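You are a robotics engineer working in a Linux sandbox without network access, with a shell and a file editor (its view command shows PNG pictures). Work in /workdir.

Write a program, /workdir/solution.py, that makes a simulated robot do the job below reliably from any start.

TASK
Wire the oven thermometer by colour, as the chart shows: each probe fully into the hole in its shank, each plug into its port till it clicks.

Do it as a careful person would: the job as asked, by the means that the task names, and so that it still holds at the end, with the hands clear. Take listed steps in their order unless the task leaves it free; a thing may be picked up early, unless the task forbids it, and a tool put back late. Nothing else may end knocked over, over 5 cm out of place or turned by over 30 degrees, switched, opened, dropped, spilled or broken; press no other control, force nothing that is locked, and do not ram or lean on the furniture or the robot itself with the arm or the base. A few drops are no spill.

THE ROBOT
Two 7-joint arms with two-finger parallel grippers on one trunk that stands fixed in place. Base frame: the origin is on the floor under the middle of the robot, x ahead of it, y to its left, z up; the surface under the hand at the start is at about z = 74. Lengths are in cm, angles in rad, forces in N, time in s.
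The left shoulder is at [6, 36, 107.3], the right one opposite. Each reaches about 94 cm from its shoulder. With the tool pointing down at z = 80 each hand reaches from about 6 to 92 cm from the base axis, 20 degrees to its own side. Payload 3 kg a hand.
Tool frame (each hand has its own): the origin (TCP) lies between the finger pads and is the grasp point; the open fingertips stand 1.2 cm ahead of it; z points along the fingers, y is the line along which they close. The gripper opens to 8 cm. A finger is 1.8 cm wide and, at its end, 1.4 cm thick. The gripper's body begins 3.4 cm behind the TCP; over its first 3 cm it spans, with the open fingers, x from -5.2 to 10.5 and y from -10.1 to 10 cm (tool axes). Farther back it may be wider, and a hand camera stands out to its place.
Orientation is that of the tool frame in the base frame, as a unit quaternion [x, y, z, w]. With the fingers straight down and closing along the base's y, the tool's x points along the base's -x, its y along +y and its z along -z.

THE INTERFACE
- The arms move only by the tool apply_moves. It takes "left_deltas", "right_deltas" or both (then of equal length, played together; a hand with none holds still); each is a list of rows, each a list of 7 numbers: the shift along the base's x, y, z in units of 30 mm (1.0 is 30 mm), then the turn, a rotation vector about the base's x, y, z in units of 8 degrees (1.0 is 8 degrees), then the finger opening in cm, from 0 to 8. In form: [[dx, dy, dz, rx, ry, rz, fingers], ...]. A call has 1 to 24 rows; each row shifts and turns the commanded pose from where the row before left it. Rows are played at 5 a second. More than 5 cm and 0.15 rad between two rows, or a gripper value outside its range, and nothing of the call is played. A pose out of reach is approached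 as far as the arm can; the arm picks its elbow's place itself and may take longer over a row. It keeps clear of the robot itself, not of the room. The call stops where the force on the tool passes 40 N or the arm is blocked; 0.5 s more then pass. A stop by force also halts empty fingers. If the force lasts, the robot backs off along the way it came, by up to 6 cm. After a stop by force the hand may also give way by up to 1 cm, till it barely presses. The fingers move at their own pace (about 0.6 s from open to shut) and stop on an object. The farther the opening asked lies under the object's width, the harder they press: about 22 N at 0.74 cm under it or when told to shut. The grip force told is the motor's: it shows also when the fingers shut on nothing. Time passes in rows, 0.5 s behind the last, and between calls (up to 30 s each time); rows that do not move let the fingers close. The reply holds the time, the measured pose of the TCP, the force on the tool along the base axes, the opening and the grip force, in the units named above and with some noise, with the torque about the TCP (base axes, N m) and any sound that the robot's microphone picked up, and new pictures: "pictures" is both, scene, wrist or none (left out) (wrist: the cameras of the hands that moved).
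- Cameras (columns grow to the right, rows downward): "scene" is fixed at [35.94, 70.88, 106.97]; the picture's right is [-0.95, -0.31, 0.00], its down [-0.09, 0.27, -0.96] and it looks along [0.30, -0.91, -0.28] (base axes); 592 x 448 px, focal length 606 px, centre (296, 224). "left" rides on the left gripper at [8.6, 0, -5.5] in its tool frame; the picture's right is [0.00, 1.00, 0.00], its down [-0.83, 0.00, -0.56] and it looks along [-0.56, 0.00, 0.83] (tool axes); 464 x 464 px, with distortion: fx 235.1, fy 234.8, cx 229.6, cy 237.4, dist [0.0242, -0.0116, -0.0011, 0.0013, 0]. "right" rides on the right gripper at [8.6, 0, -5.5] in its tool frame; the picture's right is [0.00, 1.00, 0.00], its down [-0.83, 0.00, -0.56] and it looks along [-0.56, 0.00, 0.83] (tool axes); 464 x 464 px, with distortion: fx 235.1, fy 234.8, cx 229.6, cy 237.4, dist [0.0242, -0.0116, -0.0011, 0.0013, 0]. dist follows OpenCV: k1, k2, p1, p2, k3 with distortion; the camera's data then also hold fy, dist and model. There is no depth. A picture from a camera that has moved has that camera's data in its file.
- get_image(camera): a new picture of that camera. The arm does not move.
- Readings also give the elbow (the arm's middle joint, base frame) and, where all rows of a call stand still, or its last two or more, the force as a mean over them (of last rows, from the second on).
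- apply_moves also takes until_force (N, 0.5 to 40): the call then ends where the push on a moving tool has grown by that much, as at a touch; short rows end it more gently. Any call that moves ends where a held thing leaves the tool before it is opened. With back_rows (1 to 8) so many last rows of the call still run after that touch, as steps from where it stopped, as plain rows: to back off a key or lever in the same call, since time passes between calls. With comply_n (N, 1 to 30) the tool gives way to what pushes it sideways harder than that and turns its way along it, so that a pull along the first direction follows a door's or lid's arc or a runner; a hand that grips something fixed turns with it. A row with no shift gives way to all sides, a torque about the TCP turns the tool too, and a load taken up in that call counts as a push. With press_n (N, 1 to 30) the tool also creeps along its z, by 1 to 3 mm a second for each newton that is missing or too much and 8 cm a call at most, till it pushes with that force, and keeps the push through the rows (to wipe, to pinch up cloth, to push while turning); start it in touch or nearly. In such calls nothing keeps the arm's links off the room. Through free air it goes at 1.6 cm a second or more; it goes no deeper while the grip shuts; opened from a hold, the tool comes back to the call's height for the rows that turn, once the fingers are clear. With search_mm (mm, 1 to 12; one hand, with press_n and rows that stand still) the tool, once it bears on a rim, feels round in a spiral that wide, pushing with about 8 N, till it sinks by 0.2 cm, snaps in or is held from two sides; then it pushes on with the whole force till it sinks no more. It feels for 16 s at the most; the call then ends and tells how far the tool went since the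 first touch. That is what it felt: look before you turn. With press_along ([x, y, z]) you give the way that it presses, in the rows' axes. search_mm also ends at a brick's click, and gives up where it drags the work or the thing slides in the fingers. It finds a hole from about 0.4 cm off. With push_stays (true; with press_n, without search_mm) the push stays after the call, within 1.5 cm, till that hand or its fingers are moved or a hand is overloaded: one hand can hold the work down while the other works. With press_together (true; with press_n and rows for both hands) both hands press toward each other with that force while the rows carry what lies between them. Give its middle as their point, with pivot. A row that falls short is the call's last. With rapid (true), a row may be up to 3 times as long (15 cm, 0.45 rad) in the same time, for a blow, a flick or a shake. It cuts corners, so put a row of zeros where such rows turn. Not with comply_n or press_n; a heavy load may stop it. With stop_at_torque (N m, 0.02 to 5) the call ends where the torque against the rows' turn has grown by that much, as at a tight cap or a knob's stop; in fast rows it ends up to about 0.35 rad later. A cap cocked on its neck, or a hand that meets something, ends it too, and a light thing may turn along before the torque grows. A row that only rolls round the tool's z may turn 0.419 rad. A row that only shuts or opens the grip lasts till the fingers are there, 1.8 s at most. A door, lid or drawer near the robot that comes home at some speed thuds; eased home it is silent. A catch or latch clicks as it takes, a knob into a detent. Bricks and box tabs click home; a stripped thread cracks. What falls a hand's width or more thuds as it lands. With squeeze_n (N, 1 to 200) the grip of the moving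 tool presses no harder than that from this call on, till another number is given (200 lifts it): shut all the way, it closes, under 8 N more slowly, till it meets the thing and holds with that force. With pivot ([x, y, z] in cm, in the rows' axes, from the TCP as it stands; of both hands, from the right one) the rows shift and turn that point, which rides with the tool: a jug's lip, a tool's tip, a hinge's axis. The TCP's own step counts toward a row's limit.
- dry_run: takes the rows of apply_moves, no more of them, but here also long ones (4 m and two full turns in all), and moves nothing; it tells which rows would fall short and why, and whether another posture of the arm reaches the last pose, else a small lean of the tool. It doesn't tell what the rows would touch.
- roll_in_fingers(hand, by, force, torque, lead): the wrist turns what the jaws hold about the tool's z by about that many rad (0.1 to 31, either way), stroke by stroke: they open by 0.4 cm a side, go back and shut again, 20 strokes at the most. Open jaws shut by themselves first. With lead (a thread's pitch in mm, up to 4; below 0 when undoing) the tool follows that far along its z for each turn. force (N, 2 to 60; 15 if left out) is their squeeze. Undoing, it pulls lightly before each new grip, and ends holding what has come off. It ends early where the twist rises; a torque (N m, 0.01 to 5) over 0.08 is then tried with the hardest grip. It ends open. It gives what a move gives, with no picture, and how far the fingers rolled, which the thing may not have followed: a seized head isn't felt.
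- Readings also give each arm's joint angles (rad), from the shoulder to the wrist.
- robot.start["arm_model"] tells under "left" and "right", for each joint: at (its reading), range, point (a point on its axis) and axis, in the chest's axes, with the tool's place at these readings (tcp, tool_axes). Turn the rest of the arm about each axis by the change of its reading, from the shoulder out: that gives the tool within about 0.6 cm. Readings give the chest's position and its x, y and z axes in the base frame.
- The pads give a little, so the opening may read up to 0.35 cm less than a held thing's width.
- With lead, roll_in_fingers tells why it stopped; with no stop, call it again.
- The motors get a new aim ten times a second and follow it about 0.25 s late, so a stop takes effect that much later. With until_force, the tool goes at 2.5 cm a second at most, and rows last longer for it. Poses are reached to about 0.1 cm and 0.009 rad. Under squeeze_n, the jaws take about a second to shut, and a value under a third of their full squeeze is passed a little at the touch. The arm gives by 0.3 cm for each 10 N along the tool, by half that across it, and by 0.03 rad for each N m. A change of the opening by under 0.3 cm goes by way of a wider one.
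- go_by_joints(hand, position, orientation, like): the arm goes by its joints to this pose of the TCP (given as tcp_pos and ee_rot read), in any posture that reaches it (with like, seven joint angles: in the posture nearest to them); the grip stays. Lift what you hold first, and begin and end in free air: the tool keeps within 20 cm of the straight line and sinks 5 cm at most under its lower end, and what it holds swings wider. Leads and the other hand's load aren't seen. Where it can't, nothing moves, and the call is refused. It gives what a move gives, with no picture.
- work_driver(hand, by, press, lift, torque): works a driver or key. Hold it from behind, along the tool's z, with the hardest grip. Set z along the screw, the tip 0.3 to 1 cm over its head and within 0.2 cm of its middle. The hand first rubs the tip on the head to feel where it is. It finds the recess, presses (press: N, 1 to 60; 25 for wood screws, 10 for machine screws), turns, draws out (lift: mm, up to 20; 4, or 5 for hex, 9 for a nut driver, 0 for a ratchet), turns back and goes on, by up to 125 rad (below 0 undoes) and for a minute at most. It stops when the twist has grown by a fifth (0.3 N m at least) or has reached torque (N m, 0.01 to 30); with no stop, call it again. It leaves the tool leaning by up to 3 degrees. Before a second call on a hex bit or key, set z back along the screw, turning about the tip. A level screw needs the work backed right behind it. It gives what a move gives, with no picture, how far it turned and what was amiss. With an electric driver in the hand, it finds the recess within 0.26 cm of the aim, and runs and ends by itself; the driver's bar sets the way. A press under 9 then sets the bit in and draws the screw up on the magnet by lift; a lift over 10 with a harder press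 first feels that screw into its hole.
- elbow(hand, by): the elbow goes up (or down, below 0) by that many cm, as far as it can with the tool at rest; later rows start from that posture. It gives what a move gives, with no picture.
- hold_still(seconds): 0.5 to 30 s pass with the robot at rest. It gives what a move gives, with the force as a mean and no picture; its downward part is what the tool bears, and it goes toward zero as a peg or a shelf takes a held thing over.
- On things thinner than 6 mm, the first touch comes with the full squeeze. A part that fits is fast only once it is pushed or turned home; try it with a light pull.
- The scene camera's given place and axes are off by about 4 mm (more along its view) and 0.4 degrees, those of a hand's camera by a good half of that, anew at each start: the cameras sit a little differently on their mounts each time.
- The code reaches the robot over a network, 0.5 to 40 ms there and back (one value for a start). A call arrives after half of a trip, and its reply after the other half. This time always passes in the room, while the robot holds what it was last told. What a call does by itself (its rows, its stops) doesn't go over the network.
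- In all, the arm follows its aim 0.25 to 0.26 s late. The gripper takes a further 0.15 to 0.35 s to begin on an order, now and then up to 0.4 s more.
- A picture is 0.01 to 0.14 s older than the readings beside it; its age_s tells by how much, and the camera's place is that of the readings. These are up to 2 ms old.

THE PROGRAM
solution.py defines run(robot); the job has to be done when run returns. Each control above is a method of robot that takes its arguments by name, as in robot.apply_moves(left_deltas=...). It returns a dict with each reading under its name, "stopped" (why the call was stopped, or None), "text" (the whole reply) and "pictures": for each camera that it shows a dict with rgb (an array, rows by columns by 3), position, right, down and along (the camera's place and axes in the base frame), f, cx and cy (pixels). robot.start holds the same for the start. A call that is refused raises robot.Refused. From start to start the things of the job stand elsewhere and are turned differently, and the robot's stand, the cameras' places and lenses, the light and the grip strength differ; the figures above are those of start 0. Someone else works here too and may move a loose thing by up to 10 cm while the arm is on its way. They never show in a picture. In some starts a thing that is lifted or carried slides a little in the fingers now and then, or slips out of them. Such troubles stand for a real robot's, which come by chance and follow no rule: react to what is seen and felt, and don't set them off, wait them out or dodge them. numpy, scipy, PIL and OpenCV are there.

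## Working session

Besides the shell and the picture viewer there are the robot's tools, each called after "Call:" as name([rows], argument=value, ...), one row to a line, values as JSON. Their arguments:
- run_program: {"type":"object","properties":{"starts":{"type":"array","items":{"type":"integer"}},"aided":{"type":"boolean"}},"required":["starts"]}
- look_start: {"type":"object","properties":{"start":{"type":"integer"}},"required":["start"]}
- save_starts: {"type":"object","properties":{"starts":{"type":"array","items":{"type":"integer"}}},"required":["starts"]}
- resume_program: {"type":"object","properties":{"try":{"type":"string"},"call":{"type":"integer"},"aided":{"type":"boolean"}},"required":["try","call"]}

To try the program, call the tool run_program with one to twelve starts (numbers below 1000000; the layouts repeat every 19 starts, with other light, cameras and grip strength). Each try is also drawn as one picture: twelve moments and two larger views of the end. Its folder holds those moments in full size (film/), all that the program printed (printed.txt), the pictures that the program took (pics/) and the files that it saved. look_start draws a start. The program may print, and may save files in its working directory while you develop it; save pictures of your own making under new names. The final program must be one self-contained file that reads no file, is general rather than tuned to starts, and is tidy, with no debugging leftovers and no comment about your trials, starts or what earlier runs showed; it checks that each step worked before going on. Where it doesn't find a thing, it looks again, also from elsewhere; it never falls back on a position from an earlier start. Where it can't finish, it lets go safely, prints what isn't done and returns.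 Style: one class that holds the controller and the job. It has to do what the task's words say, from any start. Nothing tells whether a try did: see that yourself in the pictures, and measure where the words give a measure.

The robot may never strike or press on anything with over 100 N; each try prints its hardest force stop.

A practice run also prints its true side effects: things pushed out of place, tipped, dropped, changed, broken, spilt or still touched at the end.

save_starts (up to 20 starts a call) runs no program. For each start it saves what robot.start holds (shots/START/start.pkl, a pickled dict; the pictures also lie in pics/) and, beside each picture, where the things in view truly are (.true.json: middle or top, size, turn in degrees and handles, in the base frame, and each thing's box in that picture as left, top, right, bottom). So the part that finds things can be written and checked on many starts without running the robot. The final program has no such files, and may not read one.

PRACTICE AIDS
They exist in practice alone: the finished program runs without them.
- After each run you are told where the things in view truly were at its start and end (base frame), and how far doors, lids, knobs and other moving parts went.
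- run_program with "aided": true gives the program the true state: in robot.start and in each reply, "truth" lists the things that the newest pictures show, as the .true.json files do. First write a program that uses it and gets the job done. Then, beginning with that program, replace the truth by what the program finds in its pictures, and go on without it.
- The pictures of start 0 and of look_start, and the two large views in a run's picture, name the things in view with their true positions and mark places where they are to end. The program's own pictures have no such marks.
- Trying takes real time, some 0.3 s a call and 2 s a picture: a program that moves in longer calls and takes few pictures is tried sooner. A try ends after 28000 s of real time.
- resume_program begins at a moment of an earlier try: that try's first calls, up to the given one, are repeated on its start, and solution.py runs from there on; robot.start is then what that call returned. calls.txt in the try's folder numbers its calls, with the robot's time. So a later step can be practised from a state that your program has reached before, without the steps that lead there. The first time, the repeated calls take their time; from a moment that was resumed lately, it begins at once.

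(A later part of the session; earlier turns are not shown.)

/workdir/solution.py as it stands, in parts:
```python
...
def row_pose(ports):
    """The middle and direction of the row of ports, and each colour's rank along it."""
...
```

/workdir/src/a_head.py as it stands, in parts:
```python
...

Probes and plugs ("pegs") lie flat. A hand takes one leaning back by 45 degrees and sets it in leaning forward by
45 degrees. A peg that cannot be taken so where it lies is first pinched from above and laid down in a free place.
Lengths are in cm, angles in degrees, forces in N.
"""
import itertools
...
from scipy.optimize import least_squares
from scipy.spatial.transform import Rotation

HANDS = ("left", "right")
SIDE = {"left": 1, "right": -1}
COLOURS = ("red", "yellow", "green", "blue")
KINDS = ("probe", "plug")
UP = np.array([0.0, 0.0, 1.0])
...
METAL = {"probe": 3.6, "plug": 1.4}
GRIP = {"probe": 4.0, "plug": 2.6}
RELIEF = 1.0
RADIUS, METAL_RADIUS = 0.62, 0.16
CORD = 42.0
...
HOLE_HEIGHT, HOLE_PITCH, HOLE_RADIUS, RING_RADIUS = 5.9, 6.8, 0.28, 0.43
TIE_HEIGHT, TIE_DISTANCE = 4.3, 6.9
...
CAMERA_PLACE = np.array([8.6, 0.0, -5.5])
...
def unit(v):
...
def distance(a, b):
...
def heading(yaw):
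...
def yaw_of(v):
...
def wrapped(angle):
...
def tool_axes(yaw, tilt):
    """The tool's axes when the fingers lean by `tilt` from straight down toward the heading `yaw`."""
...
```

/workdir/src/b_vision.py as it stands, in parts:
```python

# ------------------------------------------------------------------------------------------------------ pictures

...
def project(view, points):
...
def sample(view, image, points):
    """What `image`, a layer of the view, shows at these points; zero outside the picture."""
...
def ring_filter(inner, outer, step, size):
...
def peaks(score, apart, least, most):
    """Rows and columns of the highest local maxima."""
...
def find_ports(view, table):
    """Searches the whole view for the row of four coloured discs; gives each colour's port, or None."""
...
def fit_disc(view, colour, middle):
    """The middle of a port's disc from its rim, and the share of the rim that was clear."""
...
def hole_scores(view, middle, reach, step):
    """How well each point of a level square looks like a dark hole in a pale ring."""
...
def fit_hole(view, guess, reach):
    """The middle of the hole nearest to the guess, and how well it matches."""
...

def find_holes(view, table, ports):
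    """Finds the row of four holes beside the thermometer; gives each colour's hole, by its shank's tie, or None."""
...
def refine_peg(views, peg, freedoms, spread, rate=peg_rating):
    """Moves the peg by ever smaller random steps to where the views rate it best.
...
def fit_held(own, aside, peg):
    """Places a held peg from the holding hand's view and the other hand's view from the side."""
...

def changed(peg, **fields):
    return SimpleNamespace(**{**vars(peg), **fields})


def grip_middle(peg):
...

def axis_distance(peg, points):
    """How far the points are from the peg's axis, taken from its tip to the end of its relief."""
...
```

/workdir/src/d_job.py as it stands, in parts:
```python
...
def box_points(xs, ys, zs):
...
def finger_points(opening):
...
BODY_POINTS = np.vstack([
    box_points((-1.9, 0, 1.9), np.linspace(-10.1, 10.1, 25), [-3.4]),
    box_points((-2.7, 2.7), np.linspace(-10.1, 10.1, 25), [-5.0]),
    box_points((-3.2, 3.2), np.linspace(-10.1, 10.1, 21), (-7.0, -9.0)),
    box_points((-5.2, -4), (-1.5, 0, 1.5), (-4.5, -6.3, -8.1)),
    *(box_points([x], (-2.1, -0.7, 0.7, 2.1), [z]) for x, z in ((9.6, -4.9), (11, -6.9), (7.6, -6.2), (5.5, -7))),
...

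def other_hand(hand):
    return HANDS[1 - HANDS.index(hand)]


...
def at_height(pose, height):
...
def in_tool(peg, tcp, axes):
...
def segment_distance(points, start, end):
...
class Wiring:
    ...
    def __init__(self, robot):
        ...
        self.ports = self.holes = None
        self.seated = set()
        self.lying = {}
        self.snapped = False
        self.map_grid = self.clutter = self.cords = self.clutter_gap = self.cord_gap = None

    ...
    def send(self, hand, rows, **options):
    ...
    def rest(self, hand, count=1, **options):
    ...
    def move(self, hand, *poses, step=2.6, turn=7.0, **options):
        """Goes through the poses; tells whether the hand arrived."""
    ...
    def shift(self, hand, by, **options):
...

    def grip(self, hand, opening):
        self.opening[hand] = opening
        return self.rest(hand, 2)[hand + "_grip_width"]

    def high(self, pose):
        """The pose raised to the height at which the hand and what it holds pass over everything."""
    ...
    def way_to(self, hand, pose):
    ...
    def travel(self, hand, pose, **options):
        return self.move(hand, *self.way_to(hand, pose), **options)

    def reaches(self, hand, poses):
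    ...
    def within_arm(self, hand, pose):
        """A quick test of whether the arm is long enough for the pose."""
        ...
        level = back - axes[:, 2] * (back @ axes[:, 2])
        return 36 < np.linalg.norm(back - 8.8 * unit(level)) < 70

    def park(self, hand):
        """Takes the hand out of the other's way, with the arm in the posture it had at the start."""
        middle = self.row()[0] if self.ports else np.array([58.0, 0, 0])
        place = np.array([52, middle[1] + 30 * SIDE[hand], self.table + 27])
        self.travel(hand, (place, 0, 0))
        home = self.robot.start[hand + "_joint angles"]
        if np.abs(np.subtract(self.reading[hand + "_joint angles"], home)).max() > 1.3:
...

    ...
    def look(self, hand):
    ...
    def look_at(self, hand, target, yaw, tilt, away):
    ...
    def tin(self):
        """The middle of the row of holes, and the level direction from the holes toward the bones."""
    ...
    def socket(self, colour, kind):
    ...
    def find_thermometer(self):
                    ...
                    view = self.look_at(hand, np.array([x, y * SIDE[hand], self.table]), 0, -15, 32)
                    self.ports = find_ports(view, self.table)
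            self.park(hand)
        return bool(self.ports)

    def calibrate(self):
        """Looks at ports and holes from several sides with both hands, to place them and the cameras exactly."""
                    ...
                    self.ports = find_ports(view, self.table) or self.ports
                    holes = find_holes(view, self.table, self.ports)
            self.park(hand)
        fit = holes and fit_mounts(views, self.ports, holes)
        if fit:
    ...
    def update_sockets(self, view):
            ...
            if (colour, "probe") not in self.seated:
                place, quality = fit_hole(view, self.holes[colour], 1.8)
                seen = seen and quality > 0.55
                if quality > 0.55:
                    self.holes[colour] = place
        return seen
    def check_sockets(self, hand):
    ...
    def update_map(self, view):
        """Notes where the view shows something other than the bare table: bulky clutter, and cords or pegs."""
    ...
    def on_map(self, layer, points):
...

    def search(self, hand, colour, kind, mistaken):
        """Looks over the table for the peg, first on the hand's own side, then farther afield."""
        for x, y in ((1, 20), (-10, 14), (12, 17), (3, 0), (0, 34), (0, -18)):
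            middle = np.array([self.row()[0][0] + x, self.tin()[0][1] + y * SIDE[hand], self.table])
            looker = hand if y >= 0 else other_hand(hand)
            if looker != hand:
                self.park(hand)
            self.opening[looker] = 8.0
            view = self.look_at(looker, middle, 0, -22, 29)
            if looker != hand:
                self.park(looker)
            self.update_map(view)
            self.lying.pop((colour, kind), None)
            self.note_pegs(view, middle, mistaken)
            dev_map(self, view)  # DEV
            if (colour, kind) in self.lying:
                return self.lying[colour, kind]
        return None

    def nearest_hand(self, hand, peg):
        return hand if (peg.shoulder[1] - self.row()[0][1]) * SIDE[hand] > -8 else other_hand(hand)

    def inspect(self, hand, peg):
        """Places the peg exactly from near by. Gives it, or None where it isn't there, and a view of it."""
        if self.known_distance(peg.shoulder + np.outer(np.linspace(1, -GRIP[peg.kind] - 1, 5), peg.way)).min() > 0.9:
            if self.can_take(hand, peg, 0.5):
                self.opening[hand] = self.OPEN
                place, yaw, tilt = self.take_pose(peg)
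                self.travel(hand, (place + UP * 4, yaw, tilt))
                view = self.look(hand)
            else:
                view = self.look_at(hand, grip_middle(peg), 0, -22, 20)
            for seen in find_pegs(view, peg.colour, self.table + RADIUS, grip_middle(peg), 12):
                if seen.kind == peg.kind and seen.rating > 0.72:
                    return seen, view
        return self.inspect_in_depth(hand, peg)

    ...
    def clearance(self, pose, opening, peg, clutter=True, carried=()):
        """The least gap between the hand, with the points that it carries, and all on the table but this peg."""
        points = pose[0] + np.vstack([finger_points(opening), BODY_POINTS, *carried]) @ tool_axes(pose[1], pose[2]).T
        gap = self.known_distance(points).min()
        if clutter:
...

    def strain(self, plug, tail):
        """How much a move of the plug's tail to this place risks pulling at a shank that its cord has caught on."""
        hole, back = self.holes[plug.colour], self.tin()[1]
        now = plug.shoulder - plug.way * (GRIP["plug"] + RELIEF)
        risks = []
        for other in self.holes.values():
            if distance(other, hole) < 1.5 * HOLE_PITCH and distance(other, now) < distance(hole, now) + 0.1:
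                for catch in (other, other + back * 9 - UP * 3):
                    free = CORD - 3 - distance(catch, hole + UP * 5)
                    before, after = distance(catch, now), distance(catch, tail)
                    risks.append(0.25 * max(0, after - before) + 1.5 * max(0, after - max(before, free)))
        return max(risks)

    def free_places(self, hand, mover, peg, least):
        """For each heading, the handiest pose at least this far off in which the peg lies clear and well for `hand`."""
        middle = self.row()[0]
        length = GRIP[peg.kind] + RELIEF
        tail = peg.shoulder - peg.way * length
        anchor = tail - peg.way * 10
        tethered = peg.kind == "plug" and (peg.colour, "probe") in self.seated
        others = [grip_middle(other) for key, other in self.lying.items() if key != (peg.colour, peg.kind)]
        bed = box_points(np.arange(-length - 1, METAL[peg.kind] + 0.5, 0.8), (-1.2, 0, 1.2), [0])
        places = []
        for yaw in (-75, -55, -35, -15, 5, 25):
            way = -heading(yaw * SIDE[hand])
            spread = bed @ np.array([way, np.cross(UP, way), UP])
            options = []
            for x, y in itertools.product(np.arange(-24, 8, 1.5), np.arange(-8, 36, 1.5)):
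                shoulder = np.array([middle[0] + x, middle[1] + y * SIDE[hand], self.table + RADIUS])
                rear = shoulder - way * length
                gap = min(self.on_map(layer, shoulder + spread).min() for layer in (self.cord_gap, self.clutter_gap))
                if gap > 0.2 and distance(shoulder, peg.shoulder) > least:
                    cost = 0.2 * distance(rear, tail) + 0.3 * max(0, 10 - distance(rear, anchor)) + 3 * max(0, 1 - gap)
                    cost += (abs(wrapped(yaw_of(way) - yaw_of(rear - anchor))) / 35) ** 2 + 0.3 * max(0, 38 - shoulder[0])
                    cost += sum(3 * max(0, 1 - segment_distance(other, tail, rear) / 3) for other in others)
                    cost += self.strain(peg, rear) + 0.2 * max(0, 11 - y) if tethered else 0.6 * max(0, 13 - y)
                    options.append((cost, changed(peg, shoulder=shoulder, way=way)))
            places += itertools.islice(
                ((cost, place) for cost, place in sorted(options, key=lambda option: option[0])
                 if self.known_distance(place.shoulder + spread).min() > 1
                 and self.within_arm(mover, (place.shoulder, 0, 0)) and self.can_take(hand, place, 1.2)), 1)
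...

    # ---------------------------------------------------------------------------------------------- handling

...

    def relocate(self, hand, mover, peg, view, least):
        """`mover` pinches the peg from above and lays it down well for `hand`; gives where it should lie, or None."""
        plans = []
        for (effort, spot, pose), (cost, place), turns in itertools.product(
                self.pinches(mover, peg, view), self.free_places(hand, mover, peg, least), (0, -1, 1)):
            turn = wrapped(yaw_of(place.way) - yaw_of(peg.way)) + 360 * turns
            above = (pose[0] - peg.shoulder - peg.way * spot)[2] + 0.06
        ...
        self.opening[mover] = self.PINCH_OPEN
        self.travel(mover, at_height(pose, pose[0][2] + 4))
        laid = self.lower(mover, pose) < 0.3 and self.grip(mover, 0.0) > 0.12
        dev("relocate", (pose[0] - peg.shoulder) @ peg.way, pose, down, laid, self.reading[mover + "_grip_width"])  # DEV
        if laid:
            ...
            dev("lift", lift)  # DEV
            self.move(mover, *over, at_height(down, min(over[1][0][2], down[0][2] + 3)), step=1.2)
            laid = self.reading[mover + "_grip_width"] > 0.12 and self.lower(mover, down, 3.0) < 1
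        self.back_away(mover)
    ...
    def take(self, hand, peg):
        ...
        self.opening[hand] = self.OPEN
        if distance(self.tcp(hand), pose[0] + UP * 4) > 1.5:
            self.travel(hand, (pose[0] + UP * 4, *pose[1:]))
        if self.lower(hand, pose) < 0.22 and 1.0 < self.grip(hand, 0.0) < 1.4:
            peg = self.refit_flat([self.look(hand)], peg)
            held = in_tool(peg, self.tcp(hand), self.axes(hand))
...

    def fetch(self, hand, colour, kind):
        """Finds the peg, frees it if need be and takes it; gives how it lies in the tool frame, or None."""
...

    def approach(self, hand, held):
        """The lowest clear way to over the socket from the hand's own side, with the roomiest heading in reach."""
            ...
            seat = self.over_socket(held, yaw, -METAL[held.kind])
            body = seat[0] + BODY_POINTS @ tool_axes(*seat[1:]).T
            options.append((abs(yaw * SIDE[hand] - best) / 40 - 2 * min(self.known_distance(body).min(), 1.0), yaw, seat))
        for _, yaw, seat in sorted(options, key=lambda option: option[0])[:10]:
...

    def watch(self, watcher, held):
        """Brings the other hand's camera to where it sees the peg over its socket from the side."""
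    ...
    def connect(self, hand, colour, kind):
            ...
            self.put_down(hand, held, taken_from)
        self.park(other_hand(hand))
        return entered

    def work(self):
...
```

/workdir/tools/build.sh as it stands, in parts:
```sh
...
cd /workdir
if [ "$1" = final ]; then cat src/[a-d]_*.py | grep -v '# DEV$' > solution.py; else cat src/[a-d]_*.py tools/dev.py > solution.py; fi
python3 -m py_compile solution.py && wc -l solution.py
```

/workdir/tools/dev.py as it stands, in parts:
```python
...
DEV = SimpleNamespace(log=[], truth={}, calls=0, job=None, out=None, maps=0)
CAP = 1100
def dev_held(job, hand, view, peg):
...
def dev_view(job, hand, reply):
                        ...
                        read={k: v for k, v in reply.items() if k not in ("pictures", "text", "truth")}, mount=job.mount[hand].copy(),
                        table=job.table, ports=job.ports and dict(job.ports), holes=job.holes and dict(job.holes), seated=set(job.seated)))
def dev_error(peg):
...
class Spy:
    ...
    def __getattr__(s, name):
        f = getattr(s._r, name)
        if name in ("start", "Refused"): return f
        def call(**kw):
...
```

View /workdir/view/a.png

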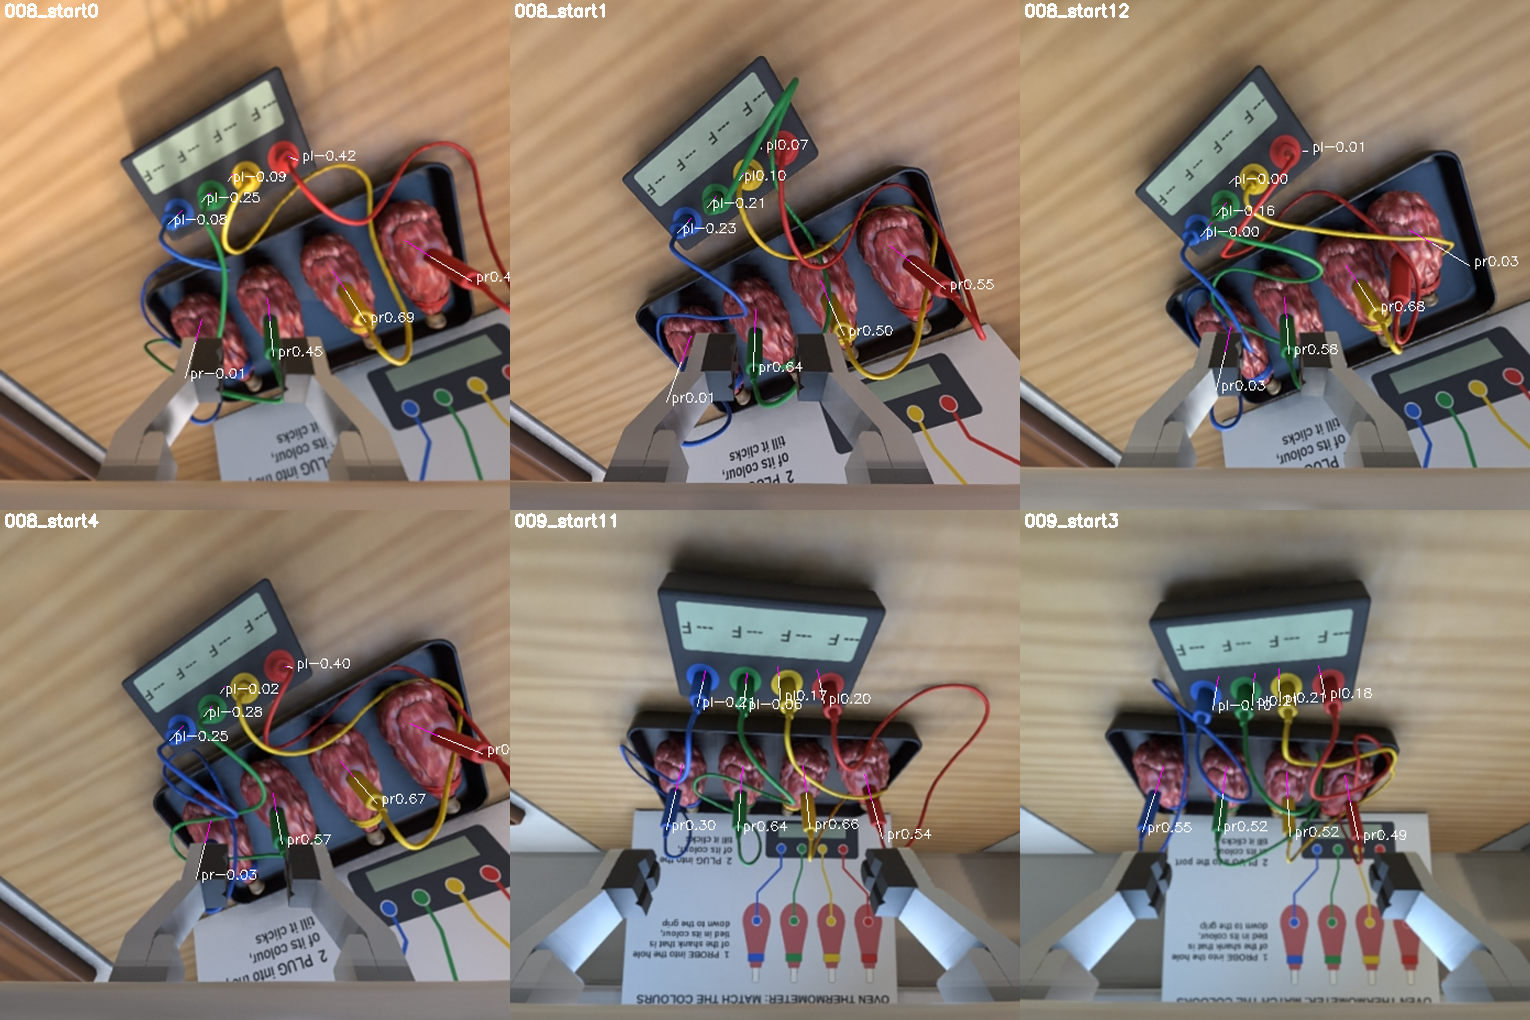

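```bash
cd /workdir && cp -r src /tmp/w/src_009 && python3 - <<'EOF'
import re
def sub(path, old, new, count=1):
    s=open(path).read(); assert s.count(old)>=1, old; assert count!=1 or s.count(old)==1, ('multi',old); open(path,'w').write(s.replace(old,new))
def between(path, a, b, new):
    s=open(path).read(); i=s.index(a); j=s.index(b,i); open(path,'w').write(s[:i]+new+s[j:])
A,B,D='src/a_head.py','src/b_vision.py','src/d_job.py'
sub(A,'''Probes and plugs ("pegs") lie flat. A hand takes one leaning back by 45 degrees and sets it in leaning forward by
45 degrees. A peg that cannot be taken so where it lies is first pinched from above and laid down in a free place.
''','''Probes and plugs ("pegs") lie flat. A hand takes one leaning back by 45 degrees and sets it in leaning forward by
45 degrees, after the other hand's camera has seen from the side how it sits in the fingers. A peg that cannot be
taken so where it lies is first pinched from above and laid down in a free place.
''')
sub(A,'from scipy.spatial.transform','from scipy.spatial.distance import cdist\nfrom scipy.spatial.transform')

between(B,'def find_holes(','# ------------------------------------------------------------------------------------------------------','''def hole_spots(view, middle, reach):
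    """Places on meat that look like holes, each with its score."""
    step = 0.08
    grid, score = hole_scores(view, middle, reach, step)
    meat = cv2.filter2D(sample(view, view.tint["red"], grid), -1, ring_filter(0.6, 1.3, step, 1.3))
    score = (score * np.clip(meat / 0.12, 0, 1)).astype(np.float32)
    return [(grid[cell], score[cell]) for cell in peaks(score, 6, 0.3, 18)]


def ties_shown(view, holes, back):
    """How plainly a tie of each colour shows on the shanks with these holes, if their bones point along `back`."""
    ties = holes + back * TIE_DISTANCE + UP * (TIE_HEIGHT - HOLE_HEIGHT)
    band = (ties[:, None, None] + np.linspace(-1.5, 1.5, 16)[:, None, None] * back
            + np.linspace(-0.8, 0.8, 7)[:, None] * np.cross(UP, back))
    return {colour: sample(view, view.tint[colour], band).mean(2).max(1) for colour in COLOURS}


def find_holes(view, table, ports):
    """Finds the row of four holes beside the thermometer; gives each colour's hole, by its shank's tie, or None."""
    near = np.array([*np.mean(list(ports.values()), 0)[:2], table + HOLE_HEIGHT])
    spots = [spot for spot in hole_spots(view, near, 28) if distance(spot[0], near) > 6.5][:14]
    best, holes = 0, None
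    for row in itertools.combinations(spots, 4):
        places = np.array([place for place, _ in row])
        middle = places.mean(0)
        way = np.linalg.svd(places - middle)[2][0]
        ideal = middle + np.outer(np.argsort(np.argsort(places @ way)) - 1.5, way) * HOLE_PITCH
        total = sum(value for _, value in row) - 0.3 * np.abs(ideal - places).max()
        if np.abs(ideal - places).max() < 1.0 and total > best:
            best, holes, across = total, places, way
    if holes is None:
        return None
    options = []
    for back in (np.cross(UP, across), np.cross(across, UP)):
        shown = ties_shown(view, holes, back)
        for order in itertools.permutations(range(4)):
            values = [shown[colour][i] for colour, i in zip(COLOURS, order)]
            options.append((sum(values), min(values), order))
    _, weakest, order = max(options)
    return {colour: holes[i] for colour, i in zip(COLOURS, order)} if weakest > 0.2 else None


def find_moved_hole(view, colour, near, back):
    """Searches around `near` for the hole of the shank with this tie. Meat is reddish, so red ties count for less."""
    for place, score in hole_spots(view, near, 13):
        shown = [ties_shown(view, place[None], heading(yaw_of(back) + turn)) for turn in range(-24, 25, 8)]
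        ties = {tie: max(one[tie][0] for one in shown) * (0.35 if tie == "red" else 1) for tie in COLOURS}
        if score > 0.55 and max(ties, key=ties.get) == colour and ties[colour] > 0.2:
            return place
    return near


''')
sub(B,'''def changed(peg, **fields):''','''def stands(view, colour, kind, socket):
    """Whether the view shows the upper part of a peg's grip standing over the socket."""
    side = unit(np.cross(UP, socket - view.eye))
    points = (socket + side * (np.linspace(-0.8, 0.8, 9)[:, None, None] + np.array([-0.3, 0.3])[:, None])[..., None]
              + UP * (GRIP[kind] - np.linspace(0.1, 0.9, 5))[:, None])
    return (sample(view, view.tint[colour], points).min(1) > 0.35).mean(1).max() > 0.5


def changed(peg, **fields):''')
sub(B,'''def axis_distance(peg''','''def tip_of(peg):
    return peg.shoulder + peg.way * METAL[peg.kind]


def tail_of(peg):
    return peg.shoulder - peg.way * (GRIP[peg.kind] + RELIEF)


def axis_distance(peg''')

sub(D,'''def other_hand(hand):''','''def hand_points(pose, opening, carried=()):
    return pose[0] + np.vstack([finger_points(opening), BODY_POINTS, *carried]) @ tool_axes(pose[1], pose[2]).T


def other_hand(hand):''')
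sub(D,'''        points = pose[0] + np.vstack([finger_points(opening), BODY_POINTS, *carried]) @ tool_axes(pose[1], pose[2]).T
''','''        points = hand_points(pose, opening, carried)
''')
sub(D,"        self.seated = set()\n","        self.seated = {}\n")
sub(D,'''    def grip(self, hand, opening):
        self.opening[hand] = opening
        return self.rest(hand, 2)[hand + "_grip_width"]
''','''    def grip(self, hand, opening, **options):
        self.opening[hand] = opening
        return self.rest(hand, 2, **options)[hand + "_grip_width"]

    def holds(self, hand):
        return self.opening[hand] == 0 and self.reading[hand + "_grip_width"] > 0.12

    def force(self, hand):
        return np.array(self.reading[hand + "_contact_force"], float)
''')
sub(D,'''        return self.move(hand, *self.way_to(hand, pose), **options)
''','''        self.park(other_hand(hand))
        return self.move(hand, *self.way_to(hand, pose), **options)
''')
sub(D,"return 36 < np.linalg.norm(back","return 27 < np.linalg.norm(back")
sub(D,'''        place = np.array([52, middle[1] + 30 * SIDE[hand], self.table + 27])
        self.travel(hand, (place, 0, 0))
''','''        place = np.array([52, middle[1] + 33 * SIDE[hand], self.table + 27])
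        if distance(self.tcp(hand), place) < 2:
            return
        self.move(hand, *self.way_to(hand, (place, 0, 0)))
''')
sub(D,'''                    self.ports = find_ports(view, self.table)
            self.park(hand)
''','''                    self.ports = find_ports(view, self.table)
''')
sub(D,'''                    holes = find_holes(view, self.table, self.ports)
            self.park(hand)
''','''                    holes = find_holes(view, self.table, self.ports)
''')
sub(D,'''                place, quality = fit_hole(view, self.holes[colour], 1.8)
''','''                place, quality = fit_hole(view, self.holes[colour], 1.8)
                if quality <= 0.55:
                    place, quality = fit_hole(view, find_moved_hole(view, colour, self.holes[colour], self.tin()[1]), 0.5)
''')
between(D,'    def search(self','    def inspect(self','''    def search(self, hand, colour, kind, mistaken):
        """Looks over the table for the peg, first on the hand's own side, then farther afield."""
        for x, y in ((1, 20), (-10, 14), (12, 17), (3, 0), (0, 34), (0, -18)):
            middle = np.array([self.row()[0][0] + x, self.tin()[0][1] + y * SIDE[hand], self.table])
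            looker = hand if y >= 0 else other_hand(hand)
            self.opening[looker] = 8.0
            view = self.look_at(looker, middle, 0, -22, 29)
            self.update_map(view)
            self.lying.pop((colour, kind), None)
            self.note_pegs(view, middle, mistaken)
            dev_map(self, view)  # DEV
            if (colour, kind) in self.lying:
                return self.lying[colour, kind]
        return None

    def sight(self, hand, colour, kind, expected):
        """Finds the peg, first where it is expected, and places it exactly. Gives it and a view of it, or Nones."""
        mistaken = []
        for _ in range(5):
            expected = expected or self.search(hand, colour, kind, mistaken)
            if expected is None:
                break
            peg, view = self.inspect(self.nearest_hand(hand, expected), expected)
            if peg:
                self.lying[colour, kind] = peg
                self.update_map(view)
                return peg, view
            dev("mistaken", colour, kind, expected.shoulder, expected.rating)  # DEV
            mistaken.append(grip_middle(expected))
            expected = None
        return None, None

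    def nearest_hand(self, hand, peg):
        return hand if (peg.shoulder[1] - self.row()[0][1]) * SIDE[hand] > -8 else other_hand(hand)

''')
between(D,'    def strain(self','    # ---------------------------------------------------------------------------------------------- handling','''    def strain(self, plug, tail):
        """How much a move of the plug's tail to this place risks pulling at a shank that its cord has caught on."""
        hole, back, now = self.holes[plug.colour], self.tin()[1], tail_of(plug)
        risks = []
        for other in self.holes.values():
            if distance(other, hole) < 1.5 * HOLE_PITCH and distance(other, now) < distance(hole, now) + 0.1:
                for catch in (other, other + back * 9 - UP * 3):
                    free = CORD - 3 - distance(catch, hole + UP * 5)
                    before, after = distance(catch, now), distance(catch, tail)
                    risks.append(0.25 * max(0, after - before) + 1.5 * max(0, after - max(before, free)))
        return max(risks)

    def in_the_way(self, peg, start, end):
        """How nearly the peg's cord, running from start to end, would lie over the other loose pegs."""
        return sum(max(0, 1 - segment_distance(grip_middle(other), start, end) / 3)
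                   for key, other in self.lying.items() if key != (peg.colour, peg.kind))

    def moving_cost(self, hand, peg, place):
        """Favours a short move that leaves the cord straight behind the peg, on the hand's own side."""
        old, new = tail_of(peg), tail_of(place)
        anchor = old - peg.way * 10
        aside = (place.shoulder - self.row()[0])[1] * SIDE[hand]
        cost = 0.2 * distance(new, old) + 0.3 * max(0, 10 - distance(new, anchor)) + 3 * self.in_the_way(peg, old, new)
        cost += (wrapped(yaw_of(place.way) - yaw_of(new - anchor)) / 35) ** 2 + 0.3 * max(0, 38 - place.shoulder[0])
        if peg.kind == "plug" and (peg.colour, "probe") in self.seated:
            return cost + self.strain(peg, new) + 0.2 * max(0, 11 - aside)
        return cost + 0.6 * max(0, 13 - aside)

    def off_ahead(self, hand, plug):
        """How far the plug is from lying well ahead of its hole: by its distance, and by its bearing."""
        toward = (self.holes[plug.colour] - tail_of(plug)) * [1, 1, 0]
        bearing = wrapped(yaw_of(self.tin()[1]) - yaw_of(toward)) * SIDE[hand]
        return abs(np.linalg.norm(toward) - 27.5) / 2 + abs(bearing - 25) / 5

    def ahead_cost(self, hand, plug, place):
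        """Favours a place from which the cord runs straight to the hole, past the thermometer and the other pegs."""
        hole, tail = self.holes[plug.colour], tail_of(place)
        return (self.off_ahead(hand, place) + (wrapped(yaw_of(place.way) - yaw_of(tail - hole)) / 35) ** 2
                + 2 * self.in_the_way(plug, tail, np.array([*hole[:2], tail[2]]))
                + self.in_the_way(plug, tail, tail_of(plug) - plug.way * 10))

    def free_places(self, hand, peg, least, cost_of):
        """For each heading, the best place at least this far off where the peg lies clear and well for the hand."""
        middle = self.row()[0]
        bed = box_points(np.arange(-GRIP[peg.kind] - RELIEF - 1, METAL[peg.kind] + 0.5, 0.8), (-1.2, 0, 1.2), [0])
        places = []
        for yaw in np.array([-75, -55, -35, -15, 5, 25]) * SIDE[hand]:
            way = -heading(yaw)
            spread = bed @ np.array([way, np.cross(UP, way), UP])
            options = []
            for x, y in itertools.product(np.arange(-21, 8, 1.5), np.arange(-8, 36, 1.5)):
                shoulder = np.array([middle[0] + x, middle[1] + y * SIDE[hand], self.table + RADIUS])
                gap = min(self.on_map(layer, shoulder + spread).min() for layer in (self.cord_gap, self.clutter_gap))
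                if gap > 0.2 and distance(shoulder, peg.shoulder) > least:
                    place = changed(peg, shoulder=shoulder, way=way)
                    options.append((cost_of(hand, peg, place) + 3 * max(0, 1 - gap), place))
            places += itertools.islice(
                ((cost, place) for cost, place in sorted(options, key=lambda option: option[0])
                 if self.known_distance(place.shoulder + spread).min() > 1
                 and self.within_arm(self.nearest_hand(hand, peg), (place.shoulder, 0, 0))
                 and all(self.can_take(hand, changed(place, way=-heading(yaw + sprung)), room)
                         for sprung, room in ((0, 1.2), (-12, 0.4), (12, 0.4)))), 1)
        return sorted(places, key=lambda option: option[0])

''')
sub(D,'''    def relocate(self, hand, mover, peg, view, least):
        """`mover` pinches the peg from above and lays it down well for `hand`; gives where it should lie, or None."""
        plans = []
        for (effort, spot, pose), (cost, place), turns in itertools.product(
                self.pinches(mover, peg, view), self.free_places(hand, mover, peg, least), (0, -1, 1)):
''','''    def relocate(self, mover, peg, view, places):
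        """Pinches the peg from above and lays it down in one of these places; gives that place, or None."""
        plans = []
        for (effort, spot, pose), (cost, place), turns in itertools.product(self.pinches(mover, peg, view), places,
                                                                            (0, -1, 1)):
''')
sub(D,'''        self.travel(mover, at_height(pose, pose[0][2] + 4))
        laid = self.lower(mover, pose) < 0.3 and self.grip(mover, 0.0) > 0.12
''','''        laid = (self.travel(mover, at_height(pose, pose[0][2] + 4)) and self.lower(mover, pose) < 0.3
                and self.grip(mover, 0.0, comply_n=12) > 0.12)
''')
sub(D,'''laid = self.reading[mover + "_grip_width"] > 0.12 and self.lower(mover, down, 3.0) < 1''','''laid = self.holds(mover) and self.lower(mover, down, 3.0) < 1''')
sub(D,'''        if distance(self.tcp(hand), pose[0] + UP * 4) > 1.5:
            self.travel(hand, (pose[0] + UP * 4, *pose[1:]))
        if self.lower(hand, pose) < 0.22 and 1.0 < self.grip(hand, 0.0) < 1.4:
''','''        above = at_height(pose, pose[0][2] + 4)
        there = distance(self.tcp(hand), above[0]) < 1.5 or self.travel(hand, above)
        if there and self.lower(hand, pose) < 0.22 and 1.0 < self.grip(hand, 0.0) < 1.4:
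''')
between(D,'    def fetch(self','    def approach(self','''    def lay_ahead(self, hand, colour):
        """Lays the plug out in front of its shank, so that its cord cannot fall behind the next shank's bone."""
        plug = None
        for _ in range(3):
            plug, view = self.sight(hand, colour, "plug", plug)
            dev("ahead", colour, plug and (self.off_ahead(hand, plug), plug.shoulder - self.row()[0], yaw_of(-plug.way), dev_error(plug)))  # DEV
            if plug is None or self.off_ahead(hand, plug) < 2:
                return
            places = [option for option in self.free_places(hand, plug, 2, self.ahead_cost)
                      if self.off_ahead(hand, option[1]) < self.off_ahead(hand, plug) - 1.5]
            if not places:
                return
            plug = self.relocate(self.nearest_hand(hand, plug), plug, view, places)

    def fetch(self, hand, colour, kind):
        """Finds the peg, frees it if need be and takes it; gives how it lies in the tool frame, or None."""
        peg, failed = None, False
        for _ in range(7):
            peg, view = self.sight(hand, colour, kind, peg)
            if peg is None:
                break
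            mover = self.nearest_hand(hand, peg)
            spots = np.linspace(-GRIP[kind] - 1, 0.45 - self.TAKE_BEHIND[kind], 4)
            crowded = self.crowding(view, peg, spots, 2.8).max() > 0.4
            flat = abs(peg.way[2]) < 1e-3 and abs(peg.shoulder[2] - self.table - RADIUS) < 1e-3
            handy = flat and mover == hand and self.can_take(hand, peg, 0.4)
            dev("found", colour, kind, 0, peg.rating, peg.shoulder, yaw_of(-peg.way), dev_error(peg), "crowding", self.crowding(view, peg, spots, 2.8), "flat", flat, "handy", handy)  # DEV
            if handy and not crowded and not failed and self.reaches(hand, [self.take_pose(peg)]):
                held = self.take(hand, peg)
                if held:
                    return held
                peg, failed = None, True
            else:
                places = self.free_places(hand, peg, 8 if crowded else 2, self.moving_cost)
                peg, failed = self.relocate(mover, peg, view, places), False
        return None

    # -------------------------------------------------------------------------------------------- setting in

    def over_socket(self, held, yaw, height):
        """The pose that holds the peg upright with its tip this high over its socket."""
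        tilt = float(np.clip(np.degrees(np.arctan2(held.way[0], held.way[2])), self.LEAN - 12, self.LEAN + 5))
        return self.socket(held.colour, held.kind) + UP * height - tool_axes(yaw, tilt) @ tip_of(held), yaw, tilt

    def tip_offset(self, hand, held):
        """Where the held peg's tip is, seen from its socket."""
        return self.tcp(hand) + self.axes(hand) @ tip_of(held) - self.socket(held.colour, held.kind)

''')
s=open(D).read(); i=s.index('    def watch(self')
s=s[:i]+'''    def side_view(self, hand, held):
        """A view of the held peg from the side, taken by the other hand, which then goes away again; or None."""
        watcher = other_hand(hand)
        target = self.tcp(hand) + self.axes(hand) @ held.shoulder
        rise = np.radians({"probe": 22, "plug": 13}[held.kind])
        holder = hand_points(self.pose(hand), 2 * RADIUS)
        start = self.pose(watcher)
        self.opening[watcher] = 8.0
        for away, yaw in itertools.product((26, 29, 32), np.array([55, 68, 45, 80]) * SIDE[hand]):
            eye = target + away * (UP * np.sin(rise) - heading(yaw) * np.cos(rise))
            pose = eye - tool_axes(yaw, 22) @ CAMERA_PLACE, yaw, 22
            path = [self.high(pose), pose]
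            way = [between(start, path[0], share) for share in np.linspace(0, 1, 8)] + [pose]
            gap = min(cdist(hand_points(on_way, 8), holder).min() for on_way in way)
            if gap > 3.5 and self.clearance(pose, 8, held) > 2 and self.reaches(watcher, path):
                dev("watch", away, yaw, gap)  # DEV
                view = self.look(watcher) if self.move(watcher, *path) else None
                self.park(watcher)
                return view
        dev("no watcher")  # DEV
        return None

    def refit_held(self, hand, own, aside, held):
        """How the peg lies in the fingers now, or None if it has slipped too far to be set in."""
        tcp, axes = self.tcp(hand), self.axes(hand)
        before = changed(held, shoulder=tcp + axes @ held.shoulder, way=axes @ held.way)
        aside and dev_watch(self, hand, held)  # DEV
        peg = aside and fit_held(own, aside, before)
        dev("fitheld", peg and (peg.rating, peg.outline, np.degrees(np.arcsin(np.cross(before.way, peg.way) @ axes[:, 1])), (tip_of(peg) - tip_of(before)) @ np.column_stack([np.cross(axes[:, 1], UP), axes[:, 1], UP]), dev_error(peg)))  # DEV
        if peg and peg.rating > 0.4 and peg.outline > 0.2:
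            turn = np.degrees(distance(peg.way, before.way))
            trust = turn ** 2 / (turn ** 2 + {"probe": 1, "plug": 4}[held.kind] ** 2)
            way = unit(before.way + trust * (peg.way - before.way))
            peg = changed(peg, way=way, shoulder=peg.shoulder + (peg.way - way) * METAL[held.kind] / 2)
        else:
            peg = refine_peg([own], before, [(before.way, np.zeros(3))], 0.4)
        held = in_tool(peg, tcp, axes)
        pitch = np.degrees(np.arctan2(held.way[0], held.way[2]))
        behind = held.shoulder @ held.way
        dev("held", peg.rating, pitch, behind, self.reading[hand + "_grip_width"])  # DEV
        return held if peg.rating > 0.2 and -14 < pitch - self.LEAN < 9 and behind > 1.55 else None

    def recheck_socket(self, view, colour, kind):
        """Corrects the socket's place from a near view; tells whether it is still there."""
        known = self.socket(colour, kind)
        place, quality = fit_hole(view, known, 1.2) if kind == "probe" else fit_disc(view, colour, known)
        dev("socket", quality, place - known)  # DEV
        if quality < 0.5:
            return False
        known += (place - known) * (0.6 if distance(place, known) < 0.15 else 1)
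        return True

    def aim(self, hand, held, yaw, sweep):
        """Brings the tip to just over its socket; with a sweep, from that side, to push away a cord that lies there."""
        height = 0.15 if sweep.any() else 0.3
        place, yaw, tilt = self.over_socket(held, yaw, height)
        if not self.move(hand, (place + sweep + UP * 0.3, yaw, tilt), step=0.5, until_force=4):
            return False
        if sweep.any():
            self.move(hand, (place + sweep, yaw, tilt), (place, yaw, tilt), step=0.15, until_force=3)
        for _ in range(3):
            self.move(hand, (place, yaw, tilt), until_force=4)
            if np.linalg.norm(self.tip_offset(hand, held)[:2]) < 0.03:
                break
        dev("aimed", self.tip_offset(hand, held))  # DEV
        return True

    def push(self, hand, deep, force, step=0.2):
        """Goes down by at most this much, till the tool pushes with this force."""
        self.shift(hand, -UP * deep, step=step, until_force=float(max(force - self.force(hand)[2], 2)))

    def enter(self, hand, held, feel):
        """Lowers the tip into its socket, feeling round by this many mm if it meets the rim; tells whether it is in."""
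        probe = held.kind == "probe"
        self.push(hand, self.tip_offset(hand, held)[2] + 1.4, 6 if probe else 3, 0.15)
        depth = -self.tip_offset(hand, held)[2]
        dev("met", self.tip_offset(hand, held)[:2], depth, self.force(hand))  # DEV
        if depth > (0.9 if probe else 0.36):
            return True
        if feel and depth > -0.2:
            self.rest(hand, 5, press_n=13, press_along=[0, 0, -1], search_mm=feel)
            dev("searched", self.tip_offset(hand, held)[:2], -self.tip_offset(hand, held)[2], self.snapped, self.force(hand))  # DEV
        return self.snapped or (1.0 if probe else 0.55) < -self.tip_offset(hand, held)[2] < METAL[held.kind] + 0.5

    def press_home(self, hand, held):
        """Presses the peg down till it snaps in, at last with a higher grip; tells whether it is in its socket."""
        for force in (15, 21, 26):
            room = self.tip_offset(hand, held)[2] + METAL[held.kind] + 0.9
            if not self.snapped and room > 0.05:
                self.push(hand, room, force)
                dev("pushed", self.tip_offset(hand, held)[:2], -self.tip_offset(hand, held)[2], self.snapped, self.force(hand))  # DEV
        if not self.snapped:
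            if self.force(hand)[2] < 5:
                return False
            self.ease_off(hand)
            self.grip(hand, 2.0)
            self.shift(hand, UP * 0.6)
            self.grip(hand, 0.0)
            self.push(hand, 1.6, 26)
            dev("regripped", self.tip_offset(hand, held), self.snapped, self.force(hand))  # DEV
        return True

    def set_in(self, hand, held):
        """Carries the held peg to its socket and presses it in; tells whether it is in."""
        self.draw_out(hand, held)
        self.snapped = False
        looked, misses = False, 0
        while misses < 3:
            path = self.approach(hand, held)
            if path is None or not self.move(hand, *path, step=2.2) or self.reading[hand + "_grip_width"] < 0.9:
                break
            view = self.look(hand)
            held = self.refit_held(hand, view, self.side_view(hand, held), held)
            if held is None:
                break
            seen = self.recheck_socket(view, held.colour, held.kind)
            if not seen and not looked:
                looked = True
                self.check_sockets(hand)
                continue
            yaw = path[-1][1]
            sweep = heading(yaw + 90 * misses) * (0.9 if misses == 2 or not seen else 0)
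            feel = {"probe": (0, 2, 4), "plug": (3, 4, 4)}[held.kind][misses]
            if self.aim(hand, held, yaw, sweep) and self.enter(hand, held, feel) and self.press_home(hand, held):
                self.socket(held.colour, held.kind)[:2] += self.tip_offset(hand, held)[:2]
                return True
            self.shift(hand, UP * (self.HOVER - self.tip_offset(hand, held)[2]), step=1.0)
            misses += 1
        return False

    def ease_off(self, hand):
        """Gives way till the hand no longer presses on anything."""
        for _ in range(3):
            self.rest(hand, 2)
            dev("ease", self.force(hand))  # DEV
            if np.linalg.norm(self.force(hand)) < 3:
                break
            axes = self.axes(hand)
            give = axes @ (self.force(hand) @ axes * [0.015, 0.015, 0.03])
            self.send(hand, [[*map(float, give / 3), 0.0, 0.0, 0.0, self.opening[hand]]])

    def let_go(self, hand):
        """Leaves the seated peg backward along the fingers."""
        self.ease_off(hand)
        self.grip(hand, 2.3)
        self.shift(hand, -6 * self.axes(hand)[:, 2], step=1.2)

    def put_down(self, hand):
        """Lays what the hand holds flat again, in a free place near where it was."""
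        if self.holds(hand):
            places = self.free_places(hand, self.taken, 0, self.moving_cost)
            place, yaw, tilt = self.take_pose(places[0][1] if places else self.taken)
            self.travel(hand, (place + UP * 5, yaw, tilt), step=2.0)
            self.lower(hand, (place + UP * 0.05, yaw, tilt), 2.0)
        self.back_away(hand)

    # ------------------------------------------------------------------------------------------ the whole job

    def connect(self, hand, colour, kind):
        held = self.fetch(hand, colour, kind)
        if held is None:
            return
        self.taken = self.lying.pop((colour, kind))
        if self.set_in(hand, held):
            self.seated[colour, kind] = self.snapped
            self.let_go(hand)
        else:
            self.put_down(hand)
        dev("RESULT", colour, kind, (colour, kind) in self.seated, self.snapped)  # DEV

    def shares(self):
        """Each hand with its two colours, the inner one first."""
        order = sorted(COLOURS, key=lambda colour: self.holes[colour][1])
        return ("left", order[2:]), ("right", order[1::-1])

    def wire(self):
        """Sets in the pegs that are still loose: the probes, then the plugs."""
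        for kind, (hand, colours) in itertools.product(KINDS, self.shares()):
            loose = [colour for colour in colours if (colour, kind) not in self.seated]
            if loose and self.seated:
                self.opening[hand] = 8.0
                self.check_sockets(hand)
            for colour in loose:
                if kind == "probe" and colour == colours[0] and (colour, "plug") not in self.seated:
                    self.lay_ahead(hand, colour)
                for _ in range(3):
                    if (colour, kind) not in self.seated and (kind == "probe" or (colour, "probe") in self.seated):
                        self.connect(hand, colour, kind)

    def review(self):
        """Looks whether the pegs stand in their sockets. Counts those as loose again whose sockets show empty."""
        unseen = set(self.seated)
        for yaw, hand in itertools.product((-15, -45, 15), HANDS[::-1]):
            if unseen:
                self.opening[hand] = 8.0
                middle, back = self.row()
                view = self.look_at(hand, middle + back * 4 + UP * 2, yaw * SIDE[hand], 20, 23)
                unseen = {key for key in unseen if not stands(view, *key, self.socket(*key))}
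                dev("review", sorted(unseen))  # DEV
        for key in unseen:
            if self.recheck_socket(self.look_at("left", self.socket(*key), 0, -5, 22), *key):
                del self.seated[key]
        return unseen

    def report(self, unseen):
        faults = []
        for kind, colour in itertools.product(KINDS, COLOURS):
            if (colour, kind) not in self.seated:
                faults.append(f"the {colour} {kind} is not in")
            elif not self.seated[colour, kind]:
                faults.append(f"the {colour} {kind} is in, but did not snap home")
            elif (colour, kind) in unseen:
                faults.append(f"the {colour} {kind} snapped home, but was not seen standing at the end")
        print("Not done: " + "; ".join(faults) + "." if faults else "Done: all four probes and plugs are in.")

    def work(self):
        if not (self.find_thermometer() and any(self.calibrate() for _ in range(3))):
            print("Not done: the thermometer and the shanks were not found; nothing was wired.")
            return
        unseen = set()
        try:
            for _ in range(2):
                self.wire()
                unseen = self.review()
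                if len(self.seated) == len(KINDS) * len(COLOURS):
                    break
        except self.robot.Refused as refusal:
            print("The robot refused a move:", refusal)
            for hand in HANDS:
                self.put_down(hand)
        for hand in HANDS:
            self.park(hand)
        self.report(unseen)


def run(robot):
    Wiring(robot).work()
'''
open(D,'w').write(s)
sub(D,"        self.lying = {}\n","        self.lying = {}\n        self.taken = None\n")
sub(D,'''            self.move(mover, *over, at_height''','''            self.taken = peg
            self.move(mover, *over, at_height''')
sub(D,'''            body = seat[0] + BODY_POINTS @ tool_axes(*seat[1:]).T
''','''            body = seat[0] + BODY_POINTS @ tool_axes(*seat[1:]).T
''')
sub('tools/dev.py',"seated=set(job.seated)","seated=set(job.seated), lying=dict(job.lying)")
sub('tools/dev.py',"CAP = 1100","CAP = 1500")
sub('tools/dev.py',"        if name in (\"start\", \"Refused\"): return f","        if name in (\"start\", \"Refused\"): return f")
EOF
tools/build.sh dev && python3 -m pyflakes solution.py 2>/dev/null | head
cat > /tmp/w/t3.py <<'EOF'
exec(open('/workdir/tools/lib.py').read())
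bad=0;n=0;fp=0;nf=0;mv=[0,0,0]
for d in sorted(glob.glob('/workdir/runs/00[89]_*')):
    L=pickle.load(open(d+'/log.pkl','rb')); e=L[-1]; v=ev(e)
    if '009' in d:
        print(d[14:],[(c[0]+k[1]) for k in KINDS for c in COLOURS if not stands(v,c,k,(e['holes'] if k=='probe' else e['ports'])[c])])
    H=[x for x in L if x['holes']][0]
    for e0 in L[:12]:
        e0=dict(e0,mount=[x for x in L if x['holes'] and x['cam']==e0['cam']][0]['mount']); v=ev(e0)
        if e0 is not None and e0['call']==L[3]['call']:
            for k in KINDS:
                for c in COLOURS: nf+=1; f=stands(v,c,k,(H['holes'] if k=='probe' else H['ports'])[c]); fp+=f; f and print('false',d[14:],c,k)
        if e0['call']==L[0]['call']:
            h=find_holes(v,74,H['ports']); 
            if not h or max(distance(h[c][:2],H['holes'][c][:2]) for c in COLOURS)>1: print('holes?',d,h)
            back=heading(row_pose(H['holes'])[1]-90)
            for c in COLOURS:
                near=H['holes'][c]+[3,-5,0]; p=find_moved_hole(v,c,near,back)
                mv[0 if distance(p,H['holes'][c])<.3 else 1 if p is near else 2]+=1
print(fp,nf,mv)
EOF
python3 /tmp/w/t3.py
```

```text
1488 solution.py
holes? /workdir/runs/008_start0 None
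false 008_start0 red plug
false 008_start1 red plug
holes? /workdir/runs/008_start10 None
false 008_start10 red plug
holes? /workdir/runs/008_start11 None
false 008_start11 red plug
holes? /workdir/runs/008_start12 None
false 008_start12 red plug
false 008_start14 red plug
holes? /workdir/runs/008_start15 None
false 008_start15 red plug
false 008_start3 red plug
holes? /workdir/runs/008_start4 None
false 008_start4 red plug
holes? /workdir/runs/008_start5 None
false 008_start5 red plug
holes? /workdir/runs/008_start7 None
false 008_start7 red plug
holes? /workdir/runs/008_start9 None
false 008_start9 red plug
009_start11 ['rr']
holes? /workdir/runs/009_start11 None
false 009_start11 red plug
009_start12 []
holes? /workdir/runs/009_start12 None
false 009_start12 red plug
009_start14 ['yr']
false 009_start14 red plug
009_start2 []
holes? /workdir/runs/009_start2 None
false 009_start2 red plug
009_start3 []
holes? /workdir/runs/009_start3 {'red': array([72.18,  9.98, 79.9 ]), 'yellow': array([71.7 ,  3.18, 79.9 ]), 'green': array([71.14, -3.54, 79.9 ]), 'blue': array([ 70.58, -10.34,  79.9 ])}
false 009_start3 red plug
009_start9 []
holes? /workdir/runs/009_start9 None
false 009_start9 red plug
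18 144 [53, 18, 1]
```

```bash
cd /workdir && cat > /tmp/w/t4.py <<'EOF'
exec(open('/workdir/tools/lib.py').read())
old={}; exec('\n'.join(open(f).read() for f in sorted(glob.glob('/tmp/w/src_009/[a-c]_*.py'))),old)
ims=[]
for d in sorted(glob.glob('/workdir/runs/009_*')):
    L=pickle.load(open(d+'/log.pkl','rb')); H=[x for x in L if x['holes']][0]
    r=[]
    for e in L[:6]:
        v=ev(e); P=find_ports(v,74) or H['ports']; a,b=find_holes(v,74,P),old['find_holes'](v,74,P)
        r.append((bool(a),bool(b),a and b and round(max(distance(a[c],b[c]) for c in COLOURS),1)))
    print(d[14:],r)
    for e in (L[3],L[-1]):
        v=ev(dict(e,mount=L[-1]['mount'])); im=bgr(v); t=np.repeat((v.tint['red']*255).astype(np.uint8)[...,None],3,2)
        for k,S in (('probe',H['holes']),('plug',H['ports'])):
            for h in (0.1,.9):
                p=tuple(project(v,S['red']+UP*(GRIP[k]-h)).round().astype(int)); cv2.circle(t,p,1,(0,255,0),-1)
        if d.endswith(('11','12')): ims+=[im,t]
montage(ims,'/workdir/view/a.png',4,0.8,None)
EOF
python3 /tmp/w/t4.py
```

```text
009_start11 [(False, False, None), (True, True, 0.0), (False, False, None), (True, True, 0.0), (True, True, 0.0), (False, False, None)]
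009_start12 [(False, False, None), (True, True, 0.0), (True, True, 0.0), (True, True, 0.0), (True, True, 0.0), (False, False, None)]
009_start14 [(True, True, 0.0), (False, False, None), (True, True, 0.0), (True, True, 0.0), (True, True, 0.0), (False, False, None)]
009_start2 [(False, False, None), (False, False, None), (False, False, None), (True, True, 0.0), (True, True, 0.0), (True, True, 0.0)]
009_start3 [(True, True, 0.0), (True, True, 0.0), (True, True, 0.0), (True, True, 0.0), (True, True, 0.0), (False, False, None)]
009_start9 [(False, False, None), (True, True, 0.0), (True, True, 0.0), (True, True, 0.0), (True, True, 0.0), (False, False, None)]
```

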